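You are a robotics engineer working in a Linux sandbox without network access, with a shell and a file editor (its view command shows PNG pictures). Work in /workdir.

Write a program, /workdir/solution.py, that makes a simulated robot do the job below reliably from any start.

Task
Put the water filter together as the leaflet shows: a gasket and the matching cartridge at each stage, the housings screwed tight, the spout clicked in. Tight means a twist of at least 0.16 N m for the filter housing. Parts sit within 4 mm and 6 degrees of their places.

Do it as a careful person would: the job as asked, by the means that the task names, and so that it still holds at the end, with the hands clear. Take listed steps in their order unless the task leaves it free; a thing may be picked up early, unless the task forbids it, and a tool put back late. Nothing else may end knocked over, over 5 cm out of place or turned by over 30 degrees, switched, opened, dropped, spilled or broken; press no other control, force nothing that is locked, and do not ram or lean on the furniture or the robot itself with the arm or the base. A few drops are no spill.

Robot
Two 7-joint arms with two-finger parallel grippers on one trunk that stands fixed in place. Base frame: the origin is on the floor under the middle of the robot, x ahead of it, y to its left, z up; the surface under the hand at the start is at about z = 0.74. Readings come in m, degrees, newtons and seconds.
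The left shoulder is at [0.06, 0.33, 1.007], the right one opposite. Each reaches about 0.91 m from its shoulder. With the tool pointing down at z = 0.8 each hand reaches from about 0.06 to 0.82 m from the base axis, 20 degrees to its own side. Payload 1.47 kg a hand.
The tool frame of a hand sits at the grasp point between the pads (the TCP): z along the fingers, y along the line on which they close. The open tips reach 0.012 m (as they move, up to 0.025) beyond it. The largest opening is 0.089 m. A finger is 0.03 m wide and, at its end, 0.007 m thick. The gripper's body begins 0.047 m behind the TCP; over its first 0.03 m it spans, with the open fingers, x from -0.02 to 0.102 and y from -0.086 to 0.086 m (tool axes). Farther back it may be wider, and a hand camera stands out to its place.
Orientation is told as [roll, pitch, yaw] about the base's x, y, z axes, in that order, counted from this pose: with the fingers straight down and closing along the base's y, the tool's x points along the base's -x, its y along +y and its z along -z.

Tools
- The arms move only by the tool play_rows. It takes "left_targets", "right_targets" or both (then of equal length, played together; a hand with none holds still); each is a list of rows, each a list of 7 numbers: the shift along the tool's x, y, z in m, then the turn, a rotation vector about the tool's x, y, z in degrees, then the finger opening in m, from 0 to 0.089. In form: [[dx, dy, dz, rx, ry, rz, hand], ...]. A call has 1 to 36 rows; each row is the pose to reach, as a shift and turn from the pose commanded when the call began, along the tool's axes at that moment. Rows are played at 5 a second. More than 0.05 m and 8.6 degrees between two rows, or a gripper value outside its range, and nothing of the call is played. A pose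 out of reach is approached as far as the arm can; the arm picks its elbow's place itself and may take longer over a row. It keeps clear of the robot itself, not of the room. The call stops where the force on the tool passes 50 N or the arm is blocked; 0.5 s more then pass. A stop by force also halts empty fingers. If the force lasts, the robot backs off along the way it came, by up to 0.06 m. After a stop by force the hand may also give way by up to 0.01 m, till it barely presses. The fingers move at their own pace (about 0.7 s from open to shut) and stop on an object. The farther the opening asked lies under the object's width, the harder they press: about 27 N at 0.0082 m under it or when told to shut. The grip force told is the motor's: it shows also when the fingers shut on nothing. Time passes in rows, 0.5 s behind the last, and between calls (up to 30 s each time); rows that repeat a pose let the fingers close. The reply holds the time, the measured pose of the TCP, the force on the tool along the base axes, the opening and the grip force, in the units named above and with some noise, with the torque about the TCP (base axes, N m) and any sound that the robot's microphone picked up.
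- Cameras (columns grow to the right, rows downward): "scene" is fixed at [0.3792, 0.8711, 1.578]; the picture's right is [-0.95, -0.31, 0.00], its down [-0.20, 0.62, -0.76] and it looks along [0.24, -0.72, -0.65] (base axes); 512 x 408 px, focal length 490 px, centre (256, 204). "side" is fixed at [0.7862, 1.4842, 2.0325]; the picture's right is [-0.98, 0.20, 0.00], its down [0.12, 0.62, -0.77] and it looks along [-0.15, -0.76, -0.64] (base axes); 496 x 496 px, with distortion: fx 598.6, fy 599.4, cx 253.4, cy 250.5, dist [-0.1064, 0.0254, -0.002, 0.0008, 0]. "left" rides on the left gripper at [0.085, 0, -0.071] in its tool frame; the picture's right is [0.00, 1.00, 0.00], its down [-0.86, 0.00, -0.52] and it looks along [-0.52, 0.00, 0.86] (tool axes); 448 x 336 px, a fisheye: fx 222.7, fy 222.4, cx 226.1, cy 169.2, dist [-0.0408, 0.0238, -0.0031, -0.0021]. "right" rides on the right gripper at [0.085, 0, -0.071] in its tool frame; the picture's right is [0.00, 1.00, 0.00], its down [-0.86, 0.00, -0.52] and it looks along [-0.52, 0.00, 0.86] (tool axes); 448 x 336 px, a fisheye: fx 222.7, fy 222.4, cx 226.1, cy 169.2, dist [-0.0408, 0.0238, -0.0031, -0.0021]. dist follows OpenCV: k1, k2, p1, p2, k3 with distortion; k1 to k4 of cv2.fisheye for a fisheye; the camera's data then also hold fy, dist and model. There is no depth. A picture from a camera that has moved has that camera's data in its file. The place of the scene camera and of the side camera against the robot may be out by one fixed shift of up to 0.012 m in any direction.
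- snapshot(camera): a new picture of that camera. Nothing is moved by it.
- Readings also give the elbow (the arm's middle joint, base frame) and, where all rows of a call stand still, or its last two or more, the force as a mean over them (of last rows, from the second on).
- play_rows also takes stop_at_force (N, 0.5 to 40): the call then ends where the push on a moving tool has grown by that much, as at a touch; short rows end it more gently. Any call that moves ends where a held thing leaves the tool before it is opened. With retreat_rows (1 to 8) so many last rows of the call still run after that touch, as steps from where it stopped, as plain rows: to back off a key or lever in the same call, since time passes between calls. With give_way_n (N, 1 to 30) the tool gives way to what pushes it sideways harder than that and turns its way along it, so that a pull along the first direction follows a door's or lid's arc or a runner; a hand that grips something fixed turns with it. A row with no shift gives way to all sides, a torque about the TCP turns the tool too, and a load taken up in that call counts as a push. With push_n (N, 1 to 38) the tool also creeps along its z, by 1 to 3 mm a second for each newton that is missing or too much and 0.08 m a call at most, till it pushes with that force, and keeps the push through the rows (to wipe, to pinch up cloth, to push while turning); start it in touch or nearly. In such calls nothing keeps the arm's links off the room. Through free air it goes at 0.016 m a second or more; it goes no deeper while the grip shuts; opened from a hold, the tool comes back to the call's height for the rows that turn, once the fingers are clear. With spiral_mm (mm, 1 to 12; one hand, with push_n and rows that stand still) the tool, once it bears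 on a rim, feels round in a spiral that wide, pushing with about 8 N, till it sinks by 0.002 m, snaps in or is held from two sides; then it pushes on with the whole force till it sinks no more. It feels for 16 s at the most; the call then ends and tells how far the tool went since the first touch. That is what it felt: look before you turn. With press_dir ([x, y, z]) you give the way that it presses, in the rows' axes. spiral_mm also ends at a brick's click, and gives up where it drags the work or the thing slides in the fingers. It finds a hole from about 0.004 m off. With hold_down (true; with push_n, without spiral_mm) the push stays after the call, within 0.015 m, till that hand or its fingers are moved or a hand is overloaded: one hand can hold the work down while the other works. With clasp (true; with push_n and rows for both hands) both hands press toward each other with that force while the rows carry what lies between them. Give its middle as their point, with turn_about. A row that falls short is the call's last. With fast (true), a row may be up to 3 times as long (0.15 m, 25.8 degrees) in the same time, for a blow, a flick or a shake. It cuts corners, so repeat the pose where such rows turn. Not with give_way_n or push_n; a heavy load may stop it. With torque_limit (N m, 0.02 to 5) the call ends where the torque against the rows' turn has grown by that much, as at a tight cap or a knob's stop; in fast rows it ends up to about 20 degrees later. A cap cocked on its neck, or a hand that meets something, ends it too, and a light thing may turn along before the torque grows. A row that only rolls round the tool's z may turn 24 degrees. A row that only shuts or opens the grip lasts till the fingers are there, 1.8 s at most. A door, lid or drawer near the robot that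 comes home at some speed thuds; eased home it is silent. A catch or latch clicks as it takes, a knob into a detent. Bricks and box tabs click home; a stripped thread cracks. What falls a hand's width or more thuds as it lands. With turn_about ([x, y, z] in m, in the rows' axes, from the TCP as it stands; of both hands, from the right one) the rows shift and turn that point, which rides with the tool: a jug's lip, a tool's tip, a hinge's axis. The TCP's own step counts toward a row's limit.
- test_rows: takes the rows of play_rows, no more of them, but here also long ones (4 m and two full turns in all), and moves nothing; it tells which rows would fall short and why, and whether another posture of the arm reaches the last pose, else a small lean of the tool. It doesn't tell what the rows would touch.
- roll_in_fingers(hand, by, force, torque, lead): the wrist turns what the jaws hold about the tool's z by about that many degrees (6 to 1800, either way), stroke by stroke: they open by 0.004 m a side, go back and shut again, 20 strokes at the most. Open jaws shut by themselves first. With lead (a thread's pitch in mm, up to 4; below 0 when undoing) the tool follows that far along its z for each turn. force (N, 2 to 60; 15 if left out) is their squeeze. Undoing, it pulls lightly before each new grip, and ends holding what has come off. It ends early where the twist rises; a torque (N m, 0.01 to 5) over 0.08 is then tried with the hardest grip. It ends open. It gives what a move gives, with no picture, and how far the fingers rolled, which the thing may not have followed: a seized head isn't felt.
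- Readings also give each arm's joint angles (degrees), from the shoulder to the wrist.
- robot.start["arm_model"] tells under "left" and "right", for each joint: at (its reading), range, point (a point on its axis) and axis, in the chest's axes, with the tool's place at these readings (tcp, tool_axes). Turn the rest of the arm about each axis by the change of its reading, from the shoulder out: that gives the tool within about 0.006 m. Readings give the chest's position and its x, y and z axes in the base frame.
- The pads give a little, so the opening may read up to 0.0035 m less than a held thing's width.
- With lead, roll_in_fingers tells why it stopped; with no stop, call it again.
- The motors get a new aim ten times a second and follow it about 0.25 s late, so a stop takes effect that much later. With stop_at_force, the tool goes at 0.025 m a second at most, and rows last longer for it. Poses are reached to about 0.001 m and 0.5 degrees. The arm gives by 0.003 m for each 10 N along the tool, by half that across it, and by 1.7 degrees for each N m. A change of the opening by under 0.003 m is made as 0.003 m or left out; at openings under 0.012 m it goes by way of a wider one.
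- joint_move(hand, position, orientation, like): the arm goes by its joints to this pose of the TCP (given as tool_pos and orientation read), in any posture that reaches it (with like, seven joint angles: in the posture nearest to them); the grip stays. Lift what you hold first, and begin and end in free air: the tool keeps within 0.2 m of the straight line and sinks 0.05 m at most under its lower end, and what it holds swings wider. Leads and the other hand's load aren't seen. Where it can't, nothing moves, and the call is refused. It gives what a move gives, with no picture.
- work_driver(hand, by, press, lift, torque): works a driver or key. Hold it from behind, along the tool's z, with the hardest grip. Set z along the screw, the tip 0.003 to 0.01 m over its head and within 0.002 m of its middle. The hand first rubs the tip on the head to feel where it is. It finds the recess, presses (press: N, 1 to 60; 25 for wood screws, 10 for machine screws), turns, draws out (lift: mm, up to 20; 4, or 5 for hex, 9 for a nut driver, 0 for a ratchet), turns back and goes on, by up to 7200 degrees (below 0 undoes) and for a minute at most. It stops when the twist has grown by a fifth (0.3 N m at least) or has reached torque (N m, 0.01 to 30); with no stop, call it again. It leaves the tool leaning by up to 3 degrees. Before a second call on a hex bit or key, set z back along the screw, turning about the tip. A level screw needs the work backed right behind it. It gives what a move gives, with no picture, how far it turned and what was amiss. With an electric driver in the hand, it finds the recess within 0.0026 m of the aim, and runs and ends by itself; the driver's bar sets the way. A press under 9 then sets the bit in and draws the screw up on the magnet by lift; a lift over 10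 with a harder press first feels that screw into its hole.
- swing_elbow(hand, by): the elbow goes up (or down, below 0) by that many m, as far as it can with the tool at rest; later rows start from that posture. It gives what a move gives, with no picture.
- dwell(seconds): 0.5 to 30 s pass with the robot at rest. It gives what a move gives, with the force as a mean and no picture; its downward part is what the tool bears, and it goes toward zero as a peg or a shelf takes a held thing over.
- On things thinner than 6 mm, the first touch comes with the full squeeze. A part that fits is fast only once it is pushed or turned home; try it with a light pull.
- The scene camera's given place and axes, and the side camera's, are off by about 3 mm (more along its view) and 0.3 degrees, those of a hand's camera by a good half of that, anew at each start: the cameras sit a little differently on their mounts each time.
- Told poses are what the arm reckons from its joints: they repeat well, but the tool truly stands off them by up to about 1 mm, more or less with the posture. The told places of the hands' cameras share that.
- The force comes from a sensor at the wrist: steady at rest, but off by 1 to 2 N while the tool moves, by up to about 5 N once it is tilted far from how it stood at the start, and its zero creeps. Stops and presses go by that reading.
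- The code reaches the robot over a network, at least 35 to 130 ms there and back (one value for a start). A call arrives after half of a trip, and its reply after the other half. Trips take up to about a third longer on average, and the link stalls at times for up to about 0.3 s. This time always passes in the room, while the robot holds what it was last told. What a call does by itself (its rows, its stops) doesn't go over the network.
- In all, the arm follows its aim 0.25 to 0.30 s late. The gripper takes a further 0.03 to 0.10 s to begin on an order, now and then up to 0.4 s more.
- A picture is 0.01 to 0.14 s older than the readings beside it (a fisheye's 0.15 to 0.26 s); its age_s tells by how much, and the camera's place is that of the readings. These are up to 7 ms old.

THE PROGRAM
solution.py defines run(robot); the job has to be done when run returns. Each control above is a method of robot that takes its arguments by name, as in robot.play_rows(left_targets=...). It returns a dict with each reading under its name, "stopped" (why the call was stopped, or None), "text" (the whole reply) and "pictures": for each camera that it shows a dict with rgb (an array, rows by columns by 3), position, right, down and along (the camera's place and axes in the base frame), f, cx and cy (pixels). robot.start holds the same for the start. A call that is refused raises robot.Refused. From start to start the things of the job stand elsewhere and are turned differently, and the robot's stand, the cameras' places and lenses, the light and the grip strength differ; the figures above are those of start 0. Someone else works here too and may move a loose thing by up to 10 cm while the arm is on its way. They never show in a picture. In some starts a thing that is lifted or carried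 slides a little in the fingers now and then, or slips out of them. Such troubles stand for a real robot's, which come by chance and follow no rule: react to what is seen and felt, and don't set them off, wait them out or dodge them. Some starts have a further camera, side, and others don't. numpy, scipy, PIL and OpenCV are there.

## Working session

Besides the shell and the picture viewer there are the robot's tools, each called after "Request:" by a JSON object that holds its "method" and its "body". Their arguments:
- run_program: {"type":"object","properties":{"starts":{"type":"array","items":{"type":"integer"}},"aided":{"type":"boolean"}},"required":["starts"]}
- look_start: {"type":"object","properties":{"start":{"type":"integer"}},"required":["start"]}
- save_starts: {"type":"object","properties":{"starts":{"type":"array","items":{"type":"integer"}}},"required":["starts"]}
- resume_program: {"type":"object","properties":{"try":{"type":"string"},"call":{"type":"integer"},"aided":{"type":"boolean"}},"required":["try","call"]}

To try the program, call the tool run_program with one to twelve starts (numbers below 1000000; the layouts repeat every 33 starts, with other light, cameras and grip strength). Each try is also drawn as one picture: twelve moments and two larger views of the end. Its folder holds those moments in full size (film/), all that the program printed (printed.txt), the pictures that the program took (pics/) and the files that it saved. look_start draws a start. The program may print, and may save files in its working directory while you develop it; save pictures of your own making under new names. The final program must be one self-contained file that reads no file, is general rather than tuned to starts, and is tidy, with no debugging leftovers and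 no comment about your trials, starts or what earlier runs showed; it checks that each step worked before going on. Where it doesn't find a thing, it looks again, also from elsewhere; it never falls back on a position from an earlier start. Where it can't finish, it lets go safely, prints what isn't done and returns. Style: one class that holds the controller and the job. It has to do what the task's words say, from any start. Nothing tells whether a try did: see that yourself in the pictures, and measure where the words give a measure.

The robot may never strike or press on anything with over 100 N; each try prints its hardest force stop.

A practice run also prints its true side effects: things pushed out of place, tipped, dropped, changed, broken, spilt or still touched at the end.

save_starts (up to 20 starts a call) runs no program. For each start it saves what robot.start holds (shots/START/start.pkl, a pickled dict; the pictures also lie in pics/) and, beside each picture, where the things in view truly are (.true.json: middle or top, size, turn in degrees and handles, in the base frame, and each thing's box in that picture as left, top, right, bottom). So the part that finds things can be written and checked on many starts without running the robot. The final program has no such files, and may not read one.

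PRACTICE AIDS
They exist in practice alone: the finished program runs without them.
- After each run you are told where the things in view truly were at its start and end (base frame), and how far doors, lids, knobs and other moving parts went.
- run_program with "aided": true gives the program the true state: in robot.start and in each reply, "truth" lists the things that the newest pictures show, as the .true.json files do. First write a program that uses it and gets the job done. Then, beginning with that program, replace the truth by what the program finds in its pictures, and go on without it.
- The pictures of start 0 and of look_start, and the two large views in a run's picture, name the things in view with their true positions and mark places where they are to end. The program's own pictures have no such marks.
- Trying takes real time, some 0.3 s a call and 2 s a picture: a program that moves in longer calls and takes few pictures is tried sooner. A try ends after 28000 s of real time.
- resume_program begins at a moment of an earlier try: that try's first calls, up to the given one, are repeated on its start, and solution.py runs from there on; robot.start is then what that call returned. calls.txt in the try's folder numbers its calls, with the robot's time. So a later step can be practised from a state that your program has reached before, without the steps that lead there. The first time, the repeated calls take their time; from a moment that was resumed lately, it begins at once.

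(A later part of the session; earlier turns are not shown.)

Request:
{"method": "run_program", "body": {"starts": [150,153,154,155,157,158,160,162,163,164,167,178], "aided": true}}

```text
start 150: the program ran to its end; ended at 883 s after 458 calls; force stops 0; side effects: none; picture: runs/031_start150/film.png
truly, at the start (base frame, m): rubber gasket middle [0.653, 0.351, 0.755], turned -89.0 degrees; sediment cartridge middle [0.749, 0.288, 0.791], turned 94.0 degrees; rubber gasket middle [0.654, 0.263, 0.755], turned -89.0 degrees; carbon cartridge middle [0.726, 0.192, 0.791], turned 52.0 degrees; rubber gasket middle [0.656, 0.175, 0.755], turned -89.0 degrees; mineral cartridge middle [0.737, 0.352, 0.791], turned -89.0 degrees; filter housing middle [0.747, -0.325, 0.804], turned -87.0 degrees; filter housing middle [0.752, -0.412, 0.804], turned -87.0 degrees; filter housing middle [0.713, -0.513, 0.773], turned -1.0 degrees; gooseneck spout middle [0.64, -0.375, 0.837], turned -86.0 degrees; parts tray middle [0.722, -0.414, 0.759], turned -87.0 degrees; filter base middle [0.645, -0.062, 0.772], turned -90.0 degrees
truly, at the end (base frame, m): rubber gasket middle [0.647, 0.055, 0.775], turned -91.0 degrees; sediment cartridge middle [0.647, 0.055, 0.835], turned 77.0 degrees; rubber gasket middle [0.645, -0.033, 0.775], turned -91.0 degrees; carbon cartridge middle [0.646, -0.033, 0.835], turned 36.0 degrees; rubber gasket middle [0.643, -0.121, 0.775], turned -106.0 degrees; mineral cartridge middle [0.643, -0.121, 0.835], turned -165.0 degrees; filter housing middle [0.647, 0.055, 0.838], turned -115.0 degrees; filter housing middle [0.645, -0.033, 0.838], turned -8.0 degrees; filter housing middle [0.643, -0.121, 0.838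], turned 126.0 degrees; gooseneck spout middle [0.613, -0.197, 0.867], turned -91.0 degrees
truly, parts that move: tall freezer door turns from 0 (shut) to 112 (open) degrees: 0 at the start, 0 to 0 on the way, 0 at the end
The water filter is put together.

start 153: the program ran to its end; ended at 854 s after 445 calls; force stops 0; side effects: none; picture: runs/031_start153/film.png
truly, at the start (base frame, m): rubber gasket middle [0.662, 0.392, 0.755], turned -91.0 degrees; sediment cartridge middle [0.745, 0.303, 0.791], turned -91.0 degrees; rubber gasket middle [0.661, 0.304, 0.755], turned -91.0 degrees; carbon cartridge middle [0.755, 0.241, 0.791], turned -97.0 degrees; rubber gasket middle [0.66, 0.216, 0.755], turned -91.0 degrees; mineral cartridge middle [0.731, 0.382, 0.791], turned 126.0 degrees; filter housing middle [0.727, -0.258, 0.773], turned -143.0 degrees; filter housing middle [0.735, -0.341, 0.804], turned -90.0 degrees; filter housing middle [0.735, -0.429, 0.804], turned -90.0 degrees; gooseneck spout middle [0.625, -0.297, 0.837], turned -90.0 degrees; filter base middle [0.645, -0.012, 0.772], turned -90.0 degrees; parts tray middle [0.705, -0.341, 0.759], turned -90.0 degrees
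truly, at the end (base frame, m): rubber gasket middle [0.645, 0.107, 0.775], turned -91.0 degrees; sediment cartridge middle [0.646, 0.106, 0.835], turned -106.0 degrees; rubber gasket middle [0.645, 0.019, 0.775], turned -91.0 degrees; carbon cartridge middle [0.645, 0.019, 0.835], turned -112.0 degrees; rubber gasket middle [0.644, -0.069, 0.775], turned -105.0 degrees; mineral cartridge middle [0.644, -0.07, 0.835], turned 76.0 degrees; filter housing middle [0.644, -0.069, 0.838], turned -144.0 degrees; filter housing middle [0.645, 0.107, 0.838], turned -98.0 degrees; filter housing middle [0.645, 0.019, 0.838], turned -38.0 degrees; gooseneck spout middle [0.615, -0.145, 0.867], turned -90.0 degrees
The water filter is put together.

start 154: the program ran to its end; ended at 1138 s after 667 calls; force stops 0; side effects: none; picture: runs/031_start154/film.png
truly, at the start (base frame, m): rubber gasket middle [0.663, 0.404, 0.755], turned -90.0 degrees; sediment cartridge middle [0.768, 0.352, 0.791], turned 8.0 degrees; rubber gasket middle [0.663, 0.316, 0.755], turned -90.0 degrees; carbon cartridge middle [0.726, 0.297, 0.791], turned -9.0 degrees; rubber gasket middle [0.663, 0.228, 0.755], turned -90.0 degrees; mineral cartridge middle [0.747, 0.404, 0.791], turned -90.0 degrees; filter housing middle [0.765, -0.276, 0.804], turned -107.0 degrees; filter housing middle [0.685, -0.356, 0.773], turned 18.0 degrees; filter housing middle [0.647, -0.43, 0.804], turned -79.0 degrees; gooseneck spout middle [0.647, -0.286, 0.837], turned -107.0 degrees
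truly, at the end (base frame, m): rubber gasket middle [0.646, 0.107, 0.775], turned -93.0 degrees; sediment cartridge middle [0.647, 0.107, 0.835], turned 7.0 degrees; rubber gasket middle [0.644, 0.019, 0.775], turned -127.0 degrees; carbon cartridge middle [0.645, 0.019, 0.835], turned -44.0 degrees; rubber gasket middle [0.643, -0.069, 0.775], turned -17.0 degrees; mineral cartridge middle [0.643, -0.069, 0.835], turned -76.0 degrees; filter housing middle [0.647, 0.107, 0.838], turned -100.0 degrees; filter housing middle [0.642, -0.069, 0.838], turned -79.0 degrees; filter housing middle [0.645, 0.019, 0.838], turned -27.0 degrees; gooseneck spout middle [0.612, -0.145, 0.867], turned -90.0 degrees
Trouble: the gasket slipped out of the fingers.
Trouble: the gasket slipped out of the fingers.
Trouble: the carbon slipped out of the fingers.
Trouble: the housing is not where it was.
Trouble: the housing slipped out of the fingers.
The water filter is put together.

start 155: the program ran to its end; ended at 894 s after 463 calls; force stops 0; side effects: none; picture: runs/031_start155/film.png
truly, at the start (base frame, m): rubber gasket middle [0.664, 0.398, 0.755], turned -89.0 degrees; sediment cartridge middle [0.755, 0.334, 0.791], turned 104.0 degrees; rubber gasket middle [0.665, 0.31, 0.755], turned -89.0 degrees; carbon cartridge middle [0.766, 0.22, 0.791], turned -71.0 degrees; rubber gasket middle [0.667, 0.222, 0.755], turned -89.0 degrees; mineral cartridge middle [0.748, 0.399, 0.791], turned -89.0 degrees; filter housing middle [0.738, -0.286, 0.804], turned -86.0 degrees; filter housing middle [0.745, -0.374, 0.804], turned -86.0 degrees; filter housing middle [0.673, -0.424, 0.773], turned 95.0 degrees; gooseneck spout middle [0.632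, -0.338, 0.837], turned -86.0 degrees
truly, at the end (base frame, m): rubber gasket middle [0.647, 0.106, 0.775], turned -92.0 degrees; sediment cartridge middle [0.647, 0.106, 0.835], turned 89.0 degrees; rubber gasket middle [0.644, 0.019, 0.775], turned -92.0 degrees; carbon cartridge middle [0.645, 0.018, 0.835], turned -90.0 degrees; rubber gasket middle [0.642, -0.069, 0.775], turned -107.0 degrees; mineral cartridge middle [0.642, -0.07, 0.835], turned -137.0 degrees; filter housing middle [0.647, 0.107, 0.838], turned -86.0 degrees; filter housing middle [0.644, 0.019, 0.838], turned -9.0 degrees; filter housing middle [0.641, -0.069, 0.838], turned 140.0 degrees; gooseneck spout middle [0.611, -0.145, 0.867], turned -91.0 degrees
The water filter is put together.

start 157: the program ran to its end; ended at 915 s after 484 calls; force stops 0; side effects: none; picture: runs/031_start157/film.png
truly, at the start (base frame, m): rubber gasket middle [0.659, 0.426, 0.755], turned -86.0 degrees; sediment cartridge middle [0.759, 0.32, 0.791], turned 58.0 degrees; rubber gasket middle [0.665, 0.338, 0.755], turned -86.0 degrees; carbon cartridge middle [0.755, 0.256, 0.791], turned -86.0 degrees; rubber gasket middle [0.671, 0.251, 0.755], turned -86.0 degrees; mineral cartridge middle [0.756, 0.456, 0.791], turned -38.0 degrees; filter housing middle [0.715, -0.248, 0.773], turned 1.0 degrees; filter housing middle [0.743, -0.355, 0.804], turned -95.0 degrees; filter housing middle [0.662, -0.451, 0.804], turned 102.0 degrees; gooseneck spout middle [0.637, -0.301, 0.837], turned -95.0 degrees; filter base middle [0.645, -0.012, 0.772], turned -90.0 degrees; parts tray middle [0.707, 0.341, 0.746], turned -86.0 degrees
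truly, at the end (base frame, m): rubber gasket middle [0.648, 0.108, 0.775], turned -93.0 degrees; sediment cartridge middle [0.649, 0.108, 0.835], turned 47.0 degrees; rubber gasket middle [0.645, 0.02, 0.775], turned -93.0 degrees; carbon cartridge middle [0.645, 0.021, 0.835], turned -107.0 degrees; rubber gasket middle [0.641, -0.068, 0.775], turned -107.0 degrees; mineral cartridge middle [0.641, -0.068, 0.835], turned -89.0 degrees; filter housing middle [0.641, -0.068, 0.838], turned -144.0 degrees; filter housing middle [0.649, 0.108, 0.838], turned -56.0 degrees; filter housing middle [0.645, 0.02, 0.838], turned 158.0 degrees; gooseneck spout middle [0.609, -0.143, 0.867], turned -91.0 degrees
Trouble: the sediment slipped out of the fingers.
The water filter is put together.

start 158: the program ran to its end; ended at 973 s after 538 calls; force stops 0; side effects: none; picture: runs/031_start158/film.png
truly, at the start (base frame, m): rubber gasket middle [0.667, 0.404, 0.755], turned -87.0 degrees; sediment cartridge middle [0.767, 0.366, 0.791], turned 146.0 degrees; rubber gasket middle [0.672, 0.316, 0.755], turned -87.0 degrees; carbon cartridge middle [0.761, 0.233, 0.791], turned -87.0 degrees; rubber gasket middle [0.677, 0.228, 0.755], turned -87.0 degrees; mineral cartridge middle [0.747, 0.43, 0.791], turned 56.0 degrees; filter housing middle [0.754, -0.299, 0.804], turned -90.0 degrees; filter housing middle [0.754, -0.387, 0.804], turned -90.0 degrees; filter housing middle [0.716, -0.464, 0.773], turned 178.0 degrees; gooseneck spout middle [0.644, -0.343, 0.837], turned -90.0 degrees; filter base middle [0.645, -0.012, 0.772], turned -90.0 degrees
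truly, at the end (base frame, m): rubber gasket middle [0.645, 0.105, 0.775], turned -135.0 degrees; sediment cartridge middle [0.645, 0.105, 0.835], turned 113.0 degrees; rubber gasket middle [0.645, 0.017, 0.775], turned -120.0 degrees; carbon cartridge middle [0.644, 0.017, 0.835], turned -104.0 degrees; rubber gasket middle [0.644, -0.07, 0.775], turned -106.0 degrees; mineral cartridge middle [0.644, -0.07, 0.835], turned -30.0 degrees; filter housing middle [0.645, 0.105, 0.838], turned -81.0 degrees; filter housing middle [0.645, 0.017, 0.838], turned -38.0 degrees; filter housing middle [0.644, -0.071, 0.838], turned -143.0 degrees; gooseneck spout middle [0.616, -0.147, 0.867], turned -89.0 degrees
Trouble: the mineral slipped out of the fingers.
The water filter is put together.

start 160: the program ran to its end; ended at 955 s after 495 calls; force stops 0; side effects: none; picture: runs/031_start160/film.png
truly, at the start (base frame, m): rubber gasket middle [0.67, 0.42, 0.755], turned -93.0 degrees; sediment cartridge middle [0.73, 0.345, 0.791], turned -156.0 degrees; rubber gasket middle [0.665, 0.332, 0.755], turned -93.0 degrees; carbon cartridge middle [0.726, 0.264, 0.791], turned 142.0 degrees; rubber gasket middle [0.661, 0.244, 0.755], turned -93.0 degrees; mineral cartridge middle [0.754, 0.415, 0.791], turned -93.0 degrees; filter housing middle [0.722, -0.262, 0.773], turned -176.0 degrees; filter housing middle [0.748, -0.355, 0.804], turned -80.0 degrees; filter housing middle [0.74, -0.447, 0.773], turned 174.0 degrees; gooseneck spout middle [0.632, -0.331, 0.837], turned -80.0 degrees
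truly, at the end (base frame, m): rubber gasket middle [0.644, 0.107, 0.775], turned -136.0 degrees; sediment cartridge middle [0.645, 0.106, 0.835], turned 172.0 degrees; rubber gasket middle [0.643, 0.019, 0.775], turned -152.0 degrees; carbon cartridge middle [0.644, 0.018, 0.835], turned 115.0 degrees; rubber gasket middle [0.643, -0.069, 0.775], turned -15.0 degrees; mineral cartridge middle [0.643, -0.07, 0.835], turned -135.0 degrees; filter housing middle [0.643, 0.019, 0.838], turned -158.0 degrees; filter housing middle [0.644, 0.107, 0.838], turned -38.0 degrees; filter housing middle [0.642, -0.069, 0.838], turned -143.0 degrees; gooseneck spout middle [0.613, -0.146, 0.867], turned -90.0 degrees
The water filter is put together.

start 162: the program ran to its end; ended at 889 s after 479 calls; force stops 0; side effects: none; picture: runs/031_start162/film.png
truly, at the start (base frame, m): rubber gasket middle [0.667, 0.439, 0.755], turned -92.0 degrees; sediment cartridge middle [0.749, 0.349, 0.791], turned -92.0 degrees; rubber gasket middle [0.665, 0.351, 0.755], turned -92.0 degrees; carbon cartridge middle [0.746, 0.261, 0.791], turned -92.0 degrees; rubber gasket middle [0.662, 0.263, 0.755], turned -92.0 degrees; mineral cartridge middle [0.772, 0.457, 0.791], turned 129.0 degrees; filter housing middle [0.717, -0.29, 0.773], turned -60.0 degrees; filter housing middle [0.744, -0.378, 0.804], turned -80.0 degrees; filter housing middle [0.712, -0.47, 0.773], turned -13.0 degrees; gooseneck spout middle [0.628, -0.354, 0.837], turned -80.0 degrees
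truly, at the end (base frame, m): rubber gasket middle [0.647, 0.108, 0.775], turned -137.0 degrees; sediment cartridge middle [0.647, 0.108, 0.835], turned -106.0 degrees; rubber gasket middle [0.646, 0.02, 0.775], turned -92.0 degrees; carbon cartridge middle [0.646, 0.02, 0.835], turned -121.0 degrees; rubber gasket middle [0.644, -0.069, 0.775], turned -106.0 degrees; mineral cartridge middle [0.643, -0.069, 0.835], turned 84.0 degrees; filter housing middle [0.645, 0.019, 0.838], turned -152.0 degrees; filter housing middle [0.647, 0.107, 0.838], turned -38.0 degrees; filter housing middle [0.643, -0.069, 0.838], turned -145.0 degrees; gooseneck spout middle [0.613, -0.144, 0.867], turned -91.0 degrees
truly, parts that move: tall freezer door turns from 0 (shut) to 112 (open) degrees: 0 at the start, 0 to 0 on the way, 0 at the end
The water filter is put together.

start 163: the program ran to its end; ended at 1018 s after 573 calls; force stops 0; side effects: none; picture: runs/031_start163/film.png
truly, at the start (base frame, m): rubber gasket middle [0.667, 0.313, 0.755], turned -95.0 degrees; sediment cartridge middle [0.753, 0.23, 0.791], turned 170.0 degrees; rubber gasket middle [0.66, 0.226, 0.755], turned -95.0 degrees; carbon cartridge middle [0.714, 0.141, 0.791], turned 99.0 degrees; rubber gasket middle [0.653, 0.138, 0.755], turned -95.0 degrees; mineral cartridge middle [0.751, 0.307, 0.791], turned -95.0 degrees; filter housing middle [0.742, -0.344, 0.804], turned -88.0 degrees; filter housing middle [0.744, -0.432, 0.804], turned -88.0 degrees; filter housing middle [0.693, -0.514, 0.773], turned -32.0 degrees; gooseneck spout middle [0.633, -0.391, 0.837], turned -88.0 degrees
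truly, at the end (base frame, m): rubber gasket middle [0.646, 0.006, 0.775], turned -91.0 degrees; sediment cartridge middle [0.646, 0.006, 0.835], turned 143.0 degrees; rubber gasket middle [0.644, -0.082, 0.775], turned -104.0 degrees; carbon cartridge middle [0.645, -0.081, 0.835], turned 73.0 degrees; rubber gasket middle [0.643, -0.169, 0.775], turned -106.0 degrees; mineral cartridge middle [0.643, -0.17, 0.835], turned -136.0 degrees; filter housing middle [0.646, 0.006, 0.838], turned -69.0 degrees; filter housing middle [0.645, -0.082, 0.838], turned -54.0 degrees; filter housing middle [0.643, -0.17, 0.838], turned 142.0 degrees; gooseneck spout middle [0.614, -0.246, 0.867], turned -90.0 degrees
Trouble: the spout doesn't click in.
The water filter is put together.

start 164: the program ran to its end; ended at 724 s after 422 calls; force stops 0; side effects: none; picture: runs/031_start164/film.png
truly, at the start (base frame, m): rubber gasket middle [0.68, 0.355, 0.755], turned -97.0 degrees; sediment cartridge middle [0.753, 0.258, 0.791], turned -97.0 degrees; rubber gasket middle [0.67, 0.267, 0.755], turned -97.0 degrees; carbon cartridge middle [0.743, 0.17, 0.791], turned -97.0 degrees; rubber gasket middle [0.66, 0.18, 0.755], turned -97.0 degrees; mineral cartridge middle [0.763, 0.345, 0.791], turned -97.0 degrees; filter housing middle [0.746, -0.312, 0.804], turned -86.0 degrees; filter housing middle [0.695, -0.417, 0.773], turned 61.0 degrees; filter housing middle [0.757, -0.488, 0.804], turned -86.0 degrees; gooseneck spout middle [0.638, -0.363, 0.837], turned -86.0 degrees
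truly, at the end (base frame, m): rubber gasket middle [0.646, 0.057, 0.775], turned -91.0 degrees; sediment cartridge middle [0.646, 0.056, 0.835], turned -121.0 degrees; rubber gasket middle [0.644, -0.032, 0.775], turned -90.0 degrees; carbon cartridge middle [0.644, -0.032, 0.835], turned 74.0 degrees; rubber gasket middle [0.643, -0.12, 0.775], turned -106.0 degrees; mineral cartridge middle [0.644, -0.12, 0.835], turned -136.0 degrees; filter housing middle [0.646, 0.056, 0.838], turned -39.0 degrees; filter housing middle [0.695, -0.417, 0.773], turned 61.0 degrees; filter housing middle [0.645, -0.032, 0.838], turned -8.0 degrees; gooseneck spout middle [0.638, -0.363, 0.837], turned -86.0 degrees
Trouble: the carbon slipped out of the fingers.
Trouble: the right arm was stopped: stopped in row 19 (right hand): the arm was blocked; the commanded pose is now the measured one.
Trouble: the right arm was stopped: stopped in row 3 (right hand): the arm was blocked; the commanded pose is now the measured one.
Trouble: the right arm was stopped: stopped in row 3 (right hand): the arm was blocked (hand on something outside); the commanded pose is now the measured one.
Trouble: the right arm was stopped: stopped in row 3 (right hand): the arm was blocked; the commanded pose is now the measured one.
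Trouble: the right arm was stopped: stopped in row 3 (right hand): the arm was blocked; the commanded pose is now the measured one.
Trouble: the right arm was stopped: stopped in row 3 (right hand): the arm was blocked; the commanded pose is now the measured one.
Trouble: the right arm was stopped: stopped in row 2 (right hand): the arm was blocked; the commanded pose is now the measured one.
Trouble: the right arm was stopped: stopped in row 3 (right hand): the arm was blocked (hand on something outside); the commanded pose is now the measured one.
Not done: put on the right housing, tighten the right housing, click the spout in.

start 167: the program ran to its end; ended at 895 s after 477 calls; force stops 0; side effects: none; picture: runs/031_start167/film.png
truly, at the start (base frame, m): rubber gasket middle [0.664, 0.493, 0.755], turned -90.0 degrees; sediment cartridge middle [0.729, 0.385, 0.791], turned 170.0 degrees; rubber gasket middle [0.664, 0.405, 0.755], turned -90.0 degrees; carbon cartridge middle [0.756, 0.31, 0.791], turned 96.0 degrees; rubber gasket middle [0.665, 0.317, 0.755], turned -90.0 degrees; mineral cartridge middle [0.748, 0.494, 0.791], turned -90.0 degrees; filter housing middle [0.735, -0.14, 0.804], turned -100.0 degrees; filter housing middle [0.758, -0.234, 0.773], turned -96.0 degrees; filter housing middle [0.74, -0.331, 0.804], turned -86.0 degrees; gooseneck spout middle [0.621, -0.206, 0.837], turned -86.0 degrees
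truly, at the end (base frame, m): rubber gasket middle [0.645, 0.206, 0.775], turned -136.0 degrees; sediment cartridge middle [0.646, 0.206, 0.835], turned 135.0 degrees; rubber gasket middle [0.645, 0.119, 0.775], turned -121.0 degrees; carbon cartridge middle [0.644, 0.118, 0.835], turned 81.0 degrees; rubber gasket middle [0.643, 0.03, 0.775], turned -91.0 degrees; mineral cartridge middle [0.644, 0.03, 0.835], turned -135.0 degrees; filter housing middle [0.645, 0.206, 0.838], turned -38.0 degrees; filter housing middle [0.643, 0.03, 0.838], turned -114.0 degrees; filter housing middle [0.644, 0.118, 0.838], turned -54.0 degrees; gooseneck spout middle [0.614, -0.046, 0.867], turned -89.0 degrees; parts tray middle [0.706, 0.406, 0.746], turned -90.0 degrees
The water filter is put together.

start 178: the program ran to its end; ended at 318 s after 284 calls; force stops 1, the hardest at 50 N; side effects: none; picture: runs/031_start178/film.png
truly, at the start (base frame, m): rubber gasket middle [0.663, 0.404, 0.755], turned -90.0 degrees; sediment cartridge middle [0.734, 0.283, 0.791], turned -45.0 degrees; rubber gasket middle [0.663, 0.316, 0.755], turned -90.0 degrees; carbon cartridge middle [0.747, 0.228, 0.791], turned -90.0 degrees; rubber gasket middle [0.663, 0.228, 0.755], turned -90.0 degrees; mineral cartridge middle [0.747, 0.404, 0.791], turned -90.0 degrees; filter housing middle [0.726, -0.231, 0.773], turned -173.0 degrees; filter housing middle [0.737, -0.33, 0.804], turned -91.0 degrees; filter housing middle [0.692, -0.432, 0.773], turned 175.0 degrees; gooseneck spout middle [0.628, -0.284, 0.837], turned -91.0 degrees
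truly, at the end (base frame, m): rubber gasket middle [0.663, 0.404, 0.755], turned -90.0 degrees; sediment cartridge middle [0.734, 0.283, 0.791], turned -45.0 degrees; rubber gasket middle [0.663, 0.316, 0.755], turned -90.0 degrees; carbon cartridge middle [0.747, 0.228, 0.791], turned -90.0 degrees; rubber gasket middle [0.506, -0.12, 0.742], turned 67.0 degrees; mineral cartridge middle [0.747, 0.404, 0.791], turned -90.0 degrees; filter housing middle [0.726, -0.231, 0.773], turned -173.0 degrees; filter housing middle [0.737, -0.33, 0.804], turned -91.0 degrees; filter housing middle [0.692, -0.432, 0.773], turned 175.0 degrees; gooseneck spout middle [0.628, -0.284, 0.837], turned -91.0 degrees
Trouble: the gasket slipped out of the fingers.
Trouble: the gasket slipped out of the fingers.
Trouble: the gasket slipped out of the fingers.
Trouble: the right arm was stopped: stopped in row 1 (right hand): the force on the tool passed its limit at 50 N (the readings are from after the stop); the commanded pose is now the measured one.
Trouble: the gasket slipped out of the fingers.
Trouble: the gasket slipped out of the fingers.
Trouble: the gasket slipped out of the fingers.
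Trouble: the gasket slipped out of the fingers.
Not done: seat the right gasket, seat the middle gasket, seat the left gasket, seat the right cartridge, seat the middle cartridge, seat the left cartridge, put on the left housing, tighten the left housing, put on the middle housing, tighten the middle housing, put on the right housing, tighten the right housing, click the spout in.
```

```bash
cd /workdir; ls; wc -l src/*.py; ls runs | tail -20; grep -n "!!" runs/031_start178/log.txt | head -40
```

```text
dev
pics
runs
shots
solution.py
src
src_022
src_025
src_026
src_030
start0
view
  234 src/a_head.py
  335 src/b_vision.py
  286 src/c_motion.py
  237 src/d_seeing.py
  226 src/e_handling.py
  206 src/f_job.py
 1524 total
029_start17
029_start41
029_start45
029_start83
030_start14
030_start140
030_start17
030_start45
031_start150
031_start153
031_start154
031_start155
031_start157
031_start158
031_start160
031_start162
031_start163
031_start164
031_start167
031_start178
34:!! Trouble: the gasket slipped out of the fingers.
42:!! Trouble: the gasket slipped out of the fingers.
49:!! Trouble: the gasket slipped out of the fingers.
57:!! Trouble: the right arm was stopped: stopped in row 1 (right hand): the force on the tool passed its limit at 50 N (the readings are from after the stop); the commanded pose is now the measured one.
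64:!! Trouble: the gasket slipped out of the fingers.
72:!! Trouble: the gasket slipped out of the fingers.
80:!! Trouble: the gasket slipped out of the fingers.
87:!! Trouble: the gasket slipped out of the fingers.
89:!! Not done: seat the right gasket, seat the middle gasket, seat the left gasket, seat the right cartridge, seat the middle cartridge, seat the left cartridge, put on the left housing, tighten the left housing, put on the middle housing, tighten the middle housing, put on the right housing, tighten the right housing, click the spout in.
```

```bash
cd /workdir; cat src/a_head.py src/c_motion.py
```

```text
"""Puts the three-stage water filter together: gaskets, cartridges, housings, spout.

Lengths are in metres and angles in degrees, in the robot's base frame. A pose is a pair
(position, 3x3 matrix whose columns are the tool's axes).
"""
from functools import cache
from itertools import product
from types import SimpleNamespace

import cv2
import numpy as np
from scipy.ndimage import gaussian_filter1d
from scipy.spatial.transform import Rotation

UP = np.array([0.0, 0.0, 1.0])
FINGERS_DOWN = np.diag([-1.0, 1.0, -1.0])
HANDS = ("left", "right")

# The arms.
SHOULDER = {"left": np.array([0.06, 0.33, 1.007]), "right": np.array([0.06, -0.33, 1.007])}
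PARKING = {"left": np.array([0.38, 0.48, 1.04]), "right": np.array([0.36, -0.42, 1.04])}
WRIST_LENGTH, WRIST_OFFSET, MAX_STRETCH, ARM_GIVE = 0.247, 0.076, 0.636, 0.0006
WIDE_OPEN, CAMERA_PLACE = 0.089, np.array([0.085, 0.0, -0.071])

# The table and the base. The base's own frame has x to its back and y to its left.
TABLE, TRAY_FLOOR, RIB_TOP = 0.74, 0.744, 0.753
TABLE_FRONT, TABLE_HALF_WIDTH, LEAFLET_FOOT = 0.44, 0.565, 0.84
BASE_HALF = np.array([0.045, 0.1625])
BASE_TOP, BOSS_TOP, SPIGOT_TOP, SOCKET_TOP = 0.773, 0.787, 0.805, 0.789
STAGES, SOCKET = (0.118, 0.030, -0.058), -0.133
TRAY_HALF, SPOUT_HOLDER = np.array([0.085, 0.135]), np.array([-0.050, 0.044, 0.003])
WOOD = np.array([165.0, 107.0, 59.0])

# The parts: radius and length.
CARTRIDGES = ("sediment", "carbon", "mineral")
SIZE = {"gasket": (0.0275, 0.004), "housing": (0.029, 0.121), "spout": (0.009, 0.187),
        **dict.fromkeys(CARTRIDGES, (0.0175, 0.095))}
ARCH_RADIUS, ARCH_HEIGHT, TUBE_RADIUS = 0.030, 0.152, 0.0046
COUNT = {"tray": 2, "housing": 3, "gasket": 3, **dict.fromkeys(CARTRIDGES, 1), "spout": 1}

# The height of a part's foot: where it hovers over its place, and where it comes to rest there.
HEIGHTS = {"gasket": (0.835, BASE_TOP), "housing": (0.906, 0.7835), "spout": (0.815, 0.7735),
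           **dict.fromkeys(CARTRIDGES, (0.832, BOSS_TOP))}
TIGHT_TORQUE, THREAD_PITCH, THREAD_ANGLE = 0.25, 2, 1060

# The fingers' opening round a part, the opening asked to hold it, and its width between them.
OPENINGS = {"gasket": (0.063, 0.032, 0.033), "housing": (0.075, 0.04, 0.056), "spout": (0.04, 0.0, 0.009),
            **dict.fromkeys(CARTRIDGES, (0.048, 0.02, 0.035))}

# Ways to hold a part: how far under its top, how far the fingers lean from its axis, and from which sides.
ALL_ROUND = range(0, 360, 15)
TOP_LEANS = (0, 10, -10, 18, -18, 25, -25)
SIDE_HOLDS = [(drop, way * lean, ALL_ROUND) for way in (1, -1)
              for drop, lean in ((0.025, 45), (0.03, 60), (0.04, 75), (0.04, 90), (0.06, 90), (0.06, 105))]
HOLDS = {"gasket": [(0.002, lean, ALL_ROUND) for lean in range(0, 21, 4)],
         "housing": [(0.012, lean, ALL_ROUND) for lean in TOP_LEANS] + SIDE_HOLDS,
         "spout": [(0.015, lean, (0, 180)) for lean in TOP_LEANS[:3]]
         + [(0.085, way * lean, (0, 90, 180, 270)) for way in (1, -1) for lean in (60, 75, 90, 105)],
         **dict.fromkeys(CARTRIDGES, [(0.005, lean, ALL_ROUND) for lean in TOP_LEANS] + SIDE_HOLDS)}


def other(hand):
    return HANDS[1 - HANDS.index(hand)]


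def side_of(hand):
    return 1 if hand == "left" else -1


def unit(v):
    v = np.asarray(v, float)
    return v / (np.linalg.norm(v, axis=-1, keepdims=True) + 1e-12)


def heading(yaw):
    """The level direction at this yaw."""
    a = np.radians(yaw)
    return np.stack([np.cos(a), np.sin(a), np.zeros_like(a)], -1)


def bearing(v):
    return float(np.degrees(np.arctan2(v[1], v[0])))


def turn(axis, angle):
    return Rotation.from_rotvec(unit(axis) * angle, degrees=True).as_matrix()


def turn_between(a, b):
    """The least turn that takes direction a to direction b."""
    axis = np.cross(a, b)
    return turn(axis, np.degrees(np.arctan2(np.linalg.norm(axis), a @ b)))


def angle_between(a, b):
    return float(np.degrees(np.arccos(np.clip(unit(a) @ unit(b), -1, 1))))


def tool_frame(yaw, lean=0.0):
    """Fingers down with the camera behind them, facing `yaw`; the tips lean ahead by `lean`."""
    return Rotation.from_euler("yz", [-lean, yaw], degrees=True).as_matrix() @ FINGERS_DOWN


def at_height(p, z):
    return np.array([p[0], p[1], z])


def tip_reach(gap):
    """How far the fingertips stand beyond the TCP at this opening."""
    return float(np.interp(gap, [0.035, 0.055, 0.07, 0.089], [0.025, 0.022, 0.019, 0.0124]))


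def lattice(xs, ys, zs, radius):
    """Spheres (x, y, z, radius) on a lattice."""
    return np.array([(x, y, z, radius) for x in xs for y in ys for z in zs])


def gripper_spheres(gap):
    """The gripper and its camera as spheres in the tool frame."""
    tip, half = tip_reach(gap), gap / 2
    knuckle = np.array([0, np.interp(gap, [0, 0.04, 0.066, 0.089], [0.042, 0.060, 0.071, 0.078]),
                        tip - np.interp(gap, [0.04, 0.089], [0.075, 0.082]), 0.010])
    across = (-0.0115, -0.004, 0.004, 0.0115)
    side = np.vstack([
        lattice(across, [half + 0.004], [tip - 0.004], 0.0042),
        lattice((-0.008, 0, 0.008), [half + 0.0075], tip - np.linspace(0.015, 0.05, 5), 0.008),
        np.linspace([0, half + 0.008, tip - 0.048, 0.010], knuckle, 5),
        np.linspace(knuckle, [0, 0.045, -0.085, 0.010], 3)])
    body = [lattice((-0.008, 0.017), np.linspace(-0.038, 0.038, 5), (-0.062, -0.08), 0.016),
            lattice([0], (-0.02, 0.02), (-0.105, -0.135), 0.036),
            lattice([-0.038], [0], (-0.095, -0.115), 0.022),
            lattice([0], [0], (-0.165, -0.2, -0.24), 0.046),
            np.linspace([0.093, 0, -0.083, 0.021], [0.045, 0, -0.118, 0.010], 4)]
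    return np.vstack([side, side * [1, -1, 1, 1], *body])


def spout_line(count=20):
    """The middle line of the spout's tube: foot at the origin, arch towards -x."""
    a = np.linspace(0, np.pi, count)
    arch = np.stack([ARCH_RADIUS * (np.cos(a) - 1), 0 * a, ARCH_HEIGHT + ARCH_RADIUS * np.sin(a)], -1)
    return np.vstack([np.linspace([0, 0, 0.055], arch[0], count, endpoint=False), arch,
                      np.linspace(arch[-1], arch[-1] - 0.016 * UP, count // 4 + 1)[1:]])


def new_part(kind, foot, axes=None):
    """A part: the middle of its lower end, and its own axes with z along its length."""
    return SimpleNamespace(kind=kind, foot=np.array(foot, float), axes=np.eye(3) if axes is None else axes)


def along(part, distance):
    return part.foot + distance * part.axes[:, 2]


def middle(part):
    return along(part, SIZE[part.kind][1] / 2 if part.kind in SIZE else 0.0)


def lean_of(part):
    return angle_between(part.axes[:, 2], UP)


def part_spheres(part):
    """The part as spheres."""
    radius, length = SIZE[part.kind]
    if part.kind == "spout":
        local = np.vstack([np.c_[spout_line(12), np.full(27, TUBE_RADIUS + 0.001)],
                           lattice([0], [0], (0.005, 0.012), TUBE_RADIUS),
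                           lattice([0], [0], (0.022, 0.034, 0.046), radius)])
    else:
        small = min(0.007, length / 2)
        ring = heading(np.arange(0, 360, 30)) * (radius - small)
        levels = np.linspace(small, length - small, 1 + int(length / 0.015))
        local = np.vstack([np.c_[ring + z * UP, np.full(len(ring), small)] for z in levels])
    return np.c_[part.foot + local[:, :3] @ part.axes.T, local[:, 3]]


def prism_distance(plan, z, low, high):
    """The distance to an upright prism, given the distance to its ground plan."""
    tall = np.maximum(low - z, z - high)
    return np.hypot(np.maximum(plan, 0), np.maximum(tall, 0)) + np.minimum(np.maximum(plan, tall), 0)


def prisms_of(thing, x, y, z):
    """The thing as upright prisms in its own frame: (distance to the ground plan, lowest and highest level)."""
    if thing.kind == "base":
        stage = np.min([np.hypot(x, y - at) for at in STAGES], 0)
        return [(np.maximum(abs(x) - BASE_HALF[0], abs(y) - BASE_HALF[1]), 0, BASE_TOP - TABLE),
                (stage - 0.022, 0, BOSS_TOP - TABLE), (stage - 0.006, 0, SPIGOT_TOP - TABLE),
                (np.hypot(x, y - SOCKET) - 0.012, 0, SOCKET_TOP - TABLE)]
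    if thing.kind == "tray":
        plan = np.maximum(abs(x) - TRAY_HALF[0], abs(y) - TRAY_HALF[1])
        ribs = np.maximum(abs(x + 0.043) - 0.03, abs(np.minimum(abs(y), abs(abs(y) - 0.088)) - 0.012) - 0.002)
        return [(plan, 0, TRAY_FLOOR - TABLE), (np.minimum(abs(plan + 0.002) - 0.002, ribs), 0, RIB_TOP - TABLE)]
    if thing.kind == "spout":
        arch = np.hypot(np.hypot(x + ARCH_RADIUS, np.maximum(z - ARCH_HEIGHT, 0)) - ARCH_RADIUS, y)
        return [(arch - TUBE_RADIUS, 0.13, 1), (np.hypot(x, y) - TUBE_RADIUS, 0, ARCH_HEIGHT),
                (np.hypot(x, y) - 0.012, 0, 0.052)]
    if thing.kind == "cap":
        return [(np.hypot(x, y) - 0.0265, 0.105, 0.119)]
    if thing.kind == "gasket":
        return [(abs(np.hypot(x, y) - 0.025) - 0.0025, 0, SIZE["gasket"][1])]
    return [(np.hypot(x, y) - SIZE[thing.kind][0], 0, SIZE[thing.kind][1])]


def local_coordinates(thing, points):
    return np.moveaxis((points - thing.foot) @ thing.axes, -1, 0)


def distance_to(thing, points):
    """The distance from each point to the thing; below zero inside it."""
    x, y, z = local_coordinates(thing, points)
    return np.min([prism_distance(plan, z, low, high) for plan, low, high in prisms_of(thing, x, y, z)], 0)


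def pose_of(part):
    return part.foot, part.axes


def chained(outer, inner):
    """The pose `inner`, which is given in the frame `outer`, told in that frame's own parent."""
    return outer[0] + outer[1] @ inner[0], outer[1] @ inner[1]


def inverse(pose):
    return -pose[1].T @ pose[0], pose[1].T


def moved(part, pose):
    return new_part(part.kind, *chained(pose, pose_of(part)))


def handiest(choices):
    """The possible ones among (effort, choice) pairs, from the least effort on."""
    return [choice for effort, choice in sorted(choices, key=lambda entry: entry[0]) if effort < np.inf]

class FilterAssembler:
    """The controller of both arms, what they see, and the job."""

    def __init__(self, robot):
        self.robot = robot
        self.readings = dict(robot.start)
        self.aim = {hand: self.pose(hand) for hand in HANDS}
        self.opening = {hand: WIDE_OPEN for hand in HANDS}
        self.load = {hand: None for hand in HANDS}
        self.mounting = {hand: np.zeros(6) for hand in HANDS}
        self.table_middle = 0.0
        self.base = None
        self.loose = []
        self.fitted = []
        self.cartridges = CARTRIDGES
        self.last_seen = np.zeros(3)
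        self.rolled = dict.fromkeys(STAGES, 0.0)
        self.heard = ""

    # ------------------------------------------------------------------ readings and rows

    def pose(self, hand):
        angles = Rotation.from_euler("xyz", self.readings[hand + "_orientation"], degrees=True)
        return np.array(self.readings[hand + "_tool_pos"], float), angles.as_matrix() @ FINGERS_DOWN

    def gap(self, hand):
        return self.readings[hand + "_finger_gap"]

    def joints(self, hand):
        return self.readings[hand + "_joint angles"]

    def held(self, hand):
        """The hand's load where it is now."""
        return moved(self.load[hand], self.pose(hand))

    def command(self, name, **arguments):
        reply = getattr(self.robot, name)(**arguments)
        self.readings.update(reply)
        self.heard += str(reply.get("heard", ""))
        return reply

    def rows(self, hand, poses):
        start, axes = self.aim[hand]
        rows, last = [], np.zeros(3)
        for p, frame in poses:
            swing = Rotation.from_matrix(axes.T @ frame).as_rotvec(degrees=True)
            last = min((swing, swing - 360 * unit(swing)), key=lambda v: np.linalg.norm(v - last))
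            rows.append([*map(float, axes.T @ (p - start)), *map(float, last), float(self.opening[hand])])
        return rows

    def follow(self, hand, poses, **options):
        """Plays the poses as rows. The reply tells under "arrived" whether the last one was reached."""
        while True:
            rows = self.rows(hand, poses[:36])
            count = next((i for i, row in enumerate(rows) if np.linalg.norm(row[3:6]) > 165), len(rows))
            reply = self.command("play_rows", **{hand + "_targets": rows[:count]}, **options)
            self.aim[hand], poses = poses[count - 1], poses[count:]
            reply["arrived"] = not reply["stopped"] and self.lag(hand) < 4
            if reply["stopped"] or "push_n" in options or self.lag(hand) > 1.5:
                self.aim[hand] = self.pose(hand)
            self.check_load(hand)
            if reply["stopped"] and (not options or "held thing left" in reply["stopped"]):
                raise RuntimeError(f"the {hand} arm was stopped: {reply['stopped']}")
            if not poses or not reply["arrived"]:
                return reply

    def grips(self, hand):
        return self.readings[hand + "_finger_force"] > 0.9 and self.gap(hand) > 0.004

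    def check_load(self, hand):
        part = self.load[hand]
        if part and not self.grips(hand):
            self.command("dwell", seconds=1.0)
            if not self.grips(hand):
                self.last_seen, self.load[hand] = self.held(hand).foot, None
                raise RuntimeError(f"the {part.kind} slipped out of the fingers")

    def lag(self, hand):
        """How far the tool stands from its aim, in millimetres or in degrees."""
        (p, frame), (aim, aim_frame) = self.pose(hand), self.aim[hand]
        return max(1000 * np.linalg.norm(p - aim), np.degrees(Rotation.from_matrix(frame.T @ aim_frame).magnitude()))

    def glide(self, hand, p=None, frame=None, step=0.03, rest=0, **options):
        """A short straight move, then `rest` rows standing still."""
        start, axes = self.aim[hand]
        shift = np.zeros(3) if p is None else p - start
        swing = np.zeros(3) if frame is None else Rotation.from_matrix(axes.T @ frame).as_rotvec()
        count = int(max(1, np.ceil(np.linalg.norm(shift) / step), np.ceil(np.degrees(np.linalg.norm(swing)) / 7)))
        poses = [(start + shift * t, axes @ Rotation.from_rotvec(swing * t).as_matrix())
                 for t in np.arange(1, count + 1) / count]
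        return self.follow(hand, poses + poses[-1:] * rest, **options)

    def shift(self, hand, by, **options):
        return self.glide(hand, self.aim[hand][0] + by, **options)

    def settle(self, hand, p, frame):
        """Goes to a pose nearby, and makes up for what the arm misses it by."""
        self.glide(hand, p, frame, step=0.015, rest=2)
        for _ in range(3):
            miss = p - self.pose(hand)[0]
            if np.linalg.norm(miss) < 0.0003:
                break
            self.shift(hand, miss, rest=2)

    def set_fingers(self, hand, opening, rest=2):
        self.opening[hand] = opening
        return self.glide(hand, rest=rest)

    def down(self, hand):
        """The way down in the tool's axes."""
        return [float(v) for v in -self.aim[hand][1][2]]

    # ------------------------------------------------------------------ reach and room

    @staticmethod
    def wrist(hand, p, fingers):
        """How far the arm is stretched, and the way from the tool's axis to the wrist joint."""
        arm = p - WRIST_LENGTH * fingers - SHOULDER[hand]
        inward = unit(np.cross(np.cross(UP, arm), fingers))
        return np.linalg.norm(arm + WRIST_OFFSET * inward, axis=-1), inward

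    @staticmethod
    def crosswise(hand, p, fingers):
        """How far the fingers point across the arm's plane; at 1 the wrist locks."""
        return abs((unit(np.cross(UP, p - WRIST_LENGTH * fingers - SHOULDER[hand])) * fingers).sum(-1))

    def reaches(self, hand, p, frame):
        return self.wrist(hand, p, frame[:, 2])[0] <= MAX_STRETCH

    def twist(self, hand, p, frame):
        """The roll of the tool against the arm; the last joint has its stops near 0 and 360."""
        inward = self.wrist(hand, p, frame[:, 2])[1]
        return np.degrees(np.arctan2(-np.cross(inward, frame[:, 0]) @ frame[:, 2], inward @ frame[:, 0])) % 360

    def twist_now(self, hand):
        twist = self.twist(hand, *self.aim[hand])
        by_joint = 180 + self.joints(hand)[6] * side_of(hand)
        return twist + 360 * round((by_joint - twist) / 360)

    def clearance(self, poses, spheres, ignore=None):
        """The least room round these spheres, which ride with the tool, at each pose."""
        frames = np.array([frame for _, frame in poses])
        points = np.array([p for p, _ in poses])[:, None] + spheres[:, :3] @ frames.transpose(0, 2, 1)
        return (self.room(points, ignore) - spheres[:, 3]).min(1)

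    def bulk(self, hand):
        """The gripper and its load as spheres."""
        if self.load[hand]:
            return np.vstack([gripper_spheres(self.gap(hand)), part_spheres(self.load[hand])])
        return gripper_spheres(self.opening[hand])

    def room(self, points, ignore=None):
        """The distance from each point to the table, the leaflet, the fridge or the nearest known thing."""
        x, y, z = np.moveaxis(points - [0, self.table_middle, 0], -1, 0)
        furniture = [prism_distance(TABLE_FRONT - x, z, 0, TABLE),
                     prism_distance(np.maximum(LEAFLET_FOOT + 0.01 - x, abs(y) - 0.35), z, 0, TABLE + 0.27),
                     prism_distance(np.maximum(TABLE_FRONT + 0.08 - x, y + TABLE_HALF_WIDTH + 0.03), z, 0, 2)]
        return np.min(furniture + [distance_to(thing, points) for thing in self.things(ignore)], 0)

    def things(self, but=None):
        """Everything that is known to stand on the table."""
        fitted = [moved(part, pose_of(self.base)) for part in self.fitted if part is not but]
        return [thing for thing in (self.base, *self.loose) if thing and thing is not but] + fitted

    def on_base(self, y, z, x=0.0):
        return self.base.foot + self.base.axes @ [x, y, z - TABLE]

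    def seat(self, kind, y):
        """A part as it sits in its place on the base."""
        return new_part(kind, self.on_base(y, HEIGHTS[kind][1]), self.base.axes)

    # ------------------------------------------------------------------ travelling

    def leg(self, hand, start, end, step, angle_step):
        """Evenly spaced poses from one (position, finger direction, twist) to another."""
        def poses_at(shares):
            p, fingers, twist = (a + (b - a) * shares[:, None] for a, b in zip(start, end))
            fingers = unit(fingers)
            inward = self.wrist(hand, p, fingers)[1]
            x = np.cos(np.radians(twist)) * inward - np.sin(np.radians(twist)) * np.cross(fingers, inward)
            return p, np.stack([x, np.cross(fingers, x), fingers], -1)

        shares = np.linspace(0, 1, 61)
        p, frames = poses_at(shares)
        turns = np.degrees(Rotation.from_matrix(frames[:-1].transpose(0, 2, 1) @ frames[1:]).magnitude())
        effort = np.r_[0, np.cumsum(np.maximum(np.linalg.norm(p[1] - p[0]) / step, turns / angle_step) + 1e-9)]
        marks = np.linspace(0, effort[-1], int(np.ceil(effort[-1])) + 1)[1:]
        return list(zip(*poses_at(np.interp(marks, effort, shares))))

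    def drawn_in(self, hand, p, fingers):
        """The point moved towards the shoulder until the arm reaches it."""
        while self.wrist(hand, p, fingers)[0] > MAX_STRETCH - 0.004:
            p = p + 0.005 * unit(at_height(SHOULDER[hand] - p, 0))
        return p

    def routes(self, hand, start, end, aside):
        """Ways from start to end: straight, over the top, or round by the table's front; after a step aside."""
        for way in heading(np.arange(0, 360, 45.0 if aside else 360.0)):
            out = (start[0] + aside * way, *start[1:])
            yield [start, out, end]
            for height in max(start[0][2], end[0][2]) + np.array([0, 0.02, 0.04, 0.07, 0.1, 0.14, 0.18, 0.24]):
                first, last = [(self.drawn_in(hand, at_height(p, height), fingers), fingers, twist)
                               for p, fingers, twist in (out, end)]
                yield [start, out, first, last, end]
                before = [(np.array([min(p[0], TABLE_FRONT + 0.08), p[1], p[2]]), fingers, twist)
                          for p, fingers, twist in (first, last)]
                yield [start, out, first, *before, last, end]

    def route_is_free(self, hand, route, margin):
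        """Whether the route is in reach and keeps the margin; near its ends, a share of the room that there is."""
        bulk = self.bulk(hand)
        ends = [self.clearance(self.leg(hand, stop, stop, 1, 1), bulk)[0] for stop in (route[0], route[-1])]
        for a, b in zip(route, route[1:]):
            poses = self.leg(hand, a, b, 0.012, 5)
            places, fingers = np.array([p for p, _ in poses]), np.array([frame[:, 2] for _, frame in poses])
            needed = np.full(len(poses), margin)
            for stop, room in zip((route[0], route[-1]), ends):
                sideways = np.linalg.norm((places - stop[0])[:, :2], axis=1)
                needed = np.minimum(needed, min(0.6 * room, room - 0.001) + 0.2 * np.maximum(sideways - 0.02, 0))
            if (self.wrist(hand, places, fingers)[0].max() > MAX_STRETCH + 0.004
                    or self.crosswise(hand, places, fingers).max() > 0.9
                    or (self.clearance(poses, bulk) < needed).any()):
                return False
        return True

    def arm_can(self, hand, poses):
        picks = np.unique(np.linspace(0, len(poses) - 1, 30).round().astype(int))
        reply = self.robot.test_rows(**{hand + "_targets": self.rows(hand, [poses[i] for i in picks])})
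        return "fall short" not in reply["text"]

    def travel(self, hand, p, frame):
        """Takes the tool to the pose by a way that is free and in reach. Tells whether it got there."""
        if not self.load[hand] and self.is_contorted(hand):
            self.straighten(hand)
        now = self.twist_now(hand)
        twist = self.twist(hand, p, frame)
        twists = sorted((t for t in (twist - 360, twist, twist + 360) if -10 < t < 370), key=lambda t: abs(t - now))
        start = (self.aim[hand][0], self.aim[hand][1][:, 2], now)
        manners = [(0.028, 0), (0.015, 0), (0.005, 0), (0.005, 0.045)] if self.load[hand] else [(0.015, 0), (0.005, 0)]
        for (margin, aside), twist in product(manners, twists):
            free = (route for route in self.routes(hand, start, (p, frame[:, 2], twist), aside)
                    if self.route_is_free(hand, route, margin))
            for route, _ in zip(free, range(3)):
                poses = []
                for a, b in zip(route, route[1:]):
                    if np.linalg.norm(a[0] - b[0]) > 1e-4 or a[2] != b[2] or b is route[-1]:
                        poses += self.leg(hand, a, b, 0.032 if self.load[hand] else 0.045, 8)
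                        poses.append(poses[-1])
                if self.arm_can(hand, poses):
                    return self.follow(hand, poses)["arrived"]
        return False

    def swing_to(self, hand, p, frame):
        """Goes to the pose by the joints, into the posture with the elbow on top. Only for free air."""
        side = side_of(hand)
        like = [-side * bearing(p - SHOULDER[hand]), 25, 0, 90, 0, 65, side * (self.twist(hand, p, frame) - 180)]
        angles = Rotation.from_matrix(frame @ FINGERS_DOWN).as_euler("xyz", degrees=True)
        try:
            reply = self.command("joint_move", hand=hand, position=[float(v) for v in p],
                                 orientation=[float(v) for v in angles], like=[float(v) for v in like])
        except self.robot.Refused:
            return False
        self.aim[hand] = (p, frame)
        if reply["stopped"] or self.lag(hand) > 1:
            self.aim[hand] = self.pose(hand)
        return not reply["stopped"]

    def is_contorted(self, hand):
        """Whether the elbow or the wrist has turned over, or would on the way to pointing down."""
        _, _, upper_arm, _, forearm, wrist, _ = self.joints(hand)
        return abs(upper_arm) > 80 or abs(forearm) > 110 or wrist < 10

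    def parking(self, hand):
        twist = np.clip(self.twist_now(hand), 30, 330)
        return PARKING[hand], tool_frame(bearing(PARKING[hand] - SHOULDER[hand]) + twist)

    def straighten(self, hand):
        p, frame = self.aim[hand]
        self.glide(hand, self.drawn_in(hand, at_height(p, PARKING[hand][2]), frame[:, 2]), rest=1)
        self.swing_to(hand, *self.parking(hand))

    def park(self, hand):
        if not self.load[hand] and np.linalg.norm(self.aim[hand][0] - PARKING[hand]) > 0.02:
            if not self.travel(hand, *self.parking(hand)):
                self.straighten(hand)
```

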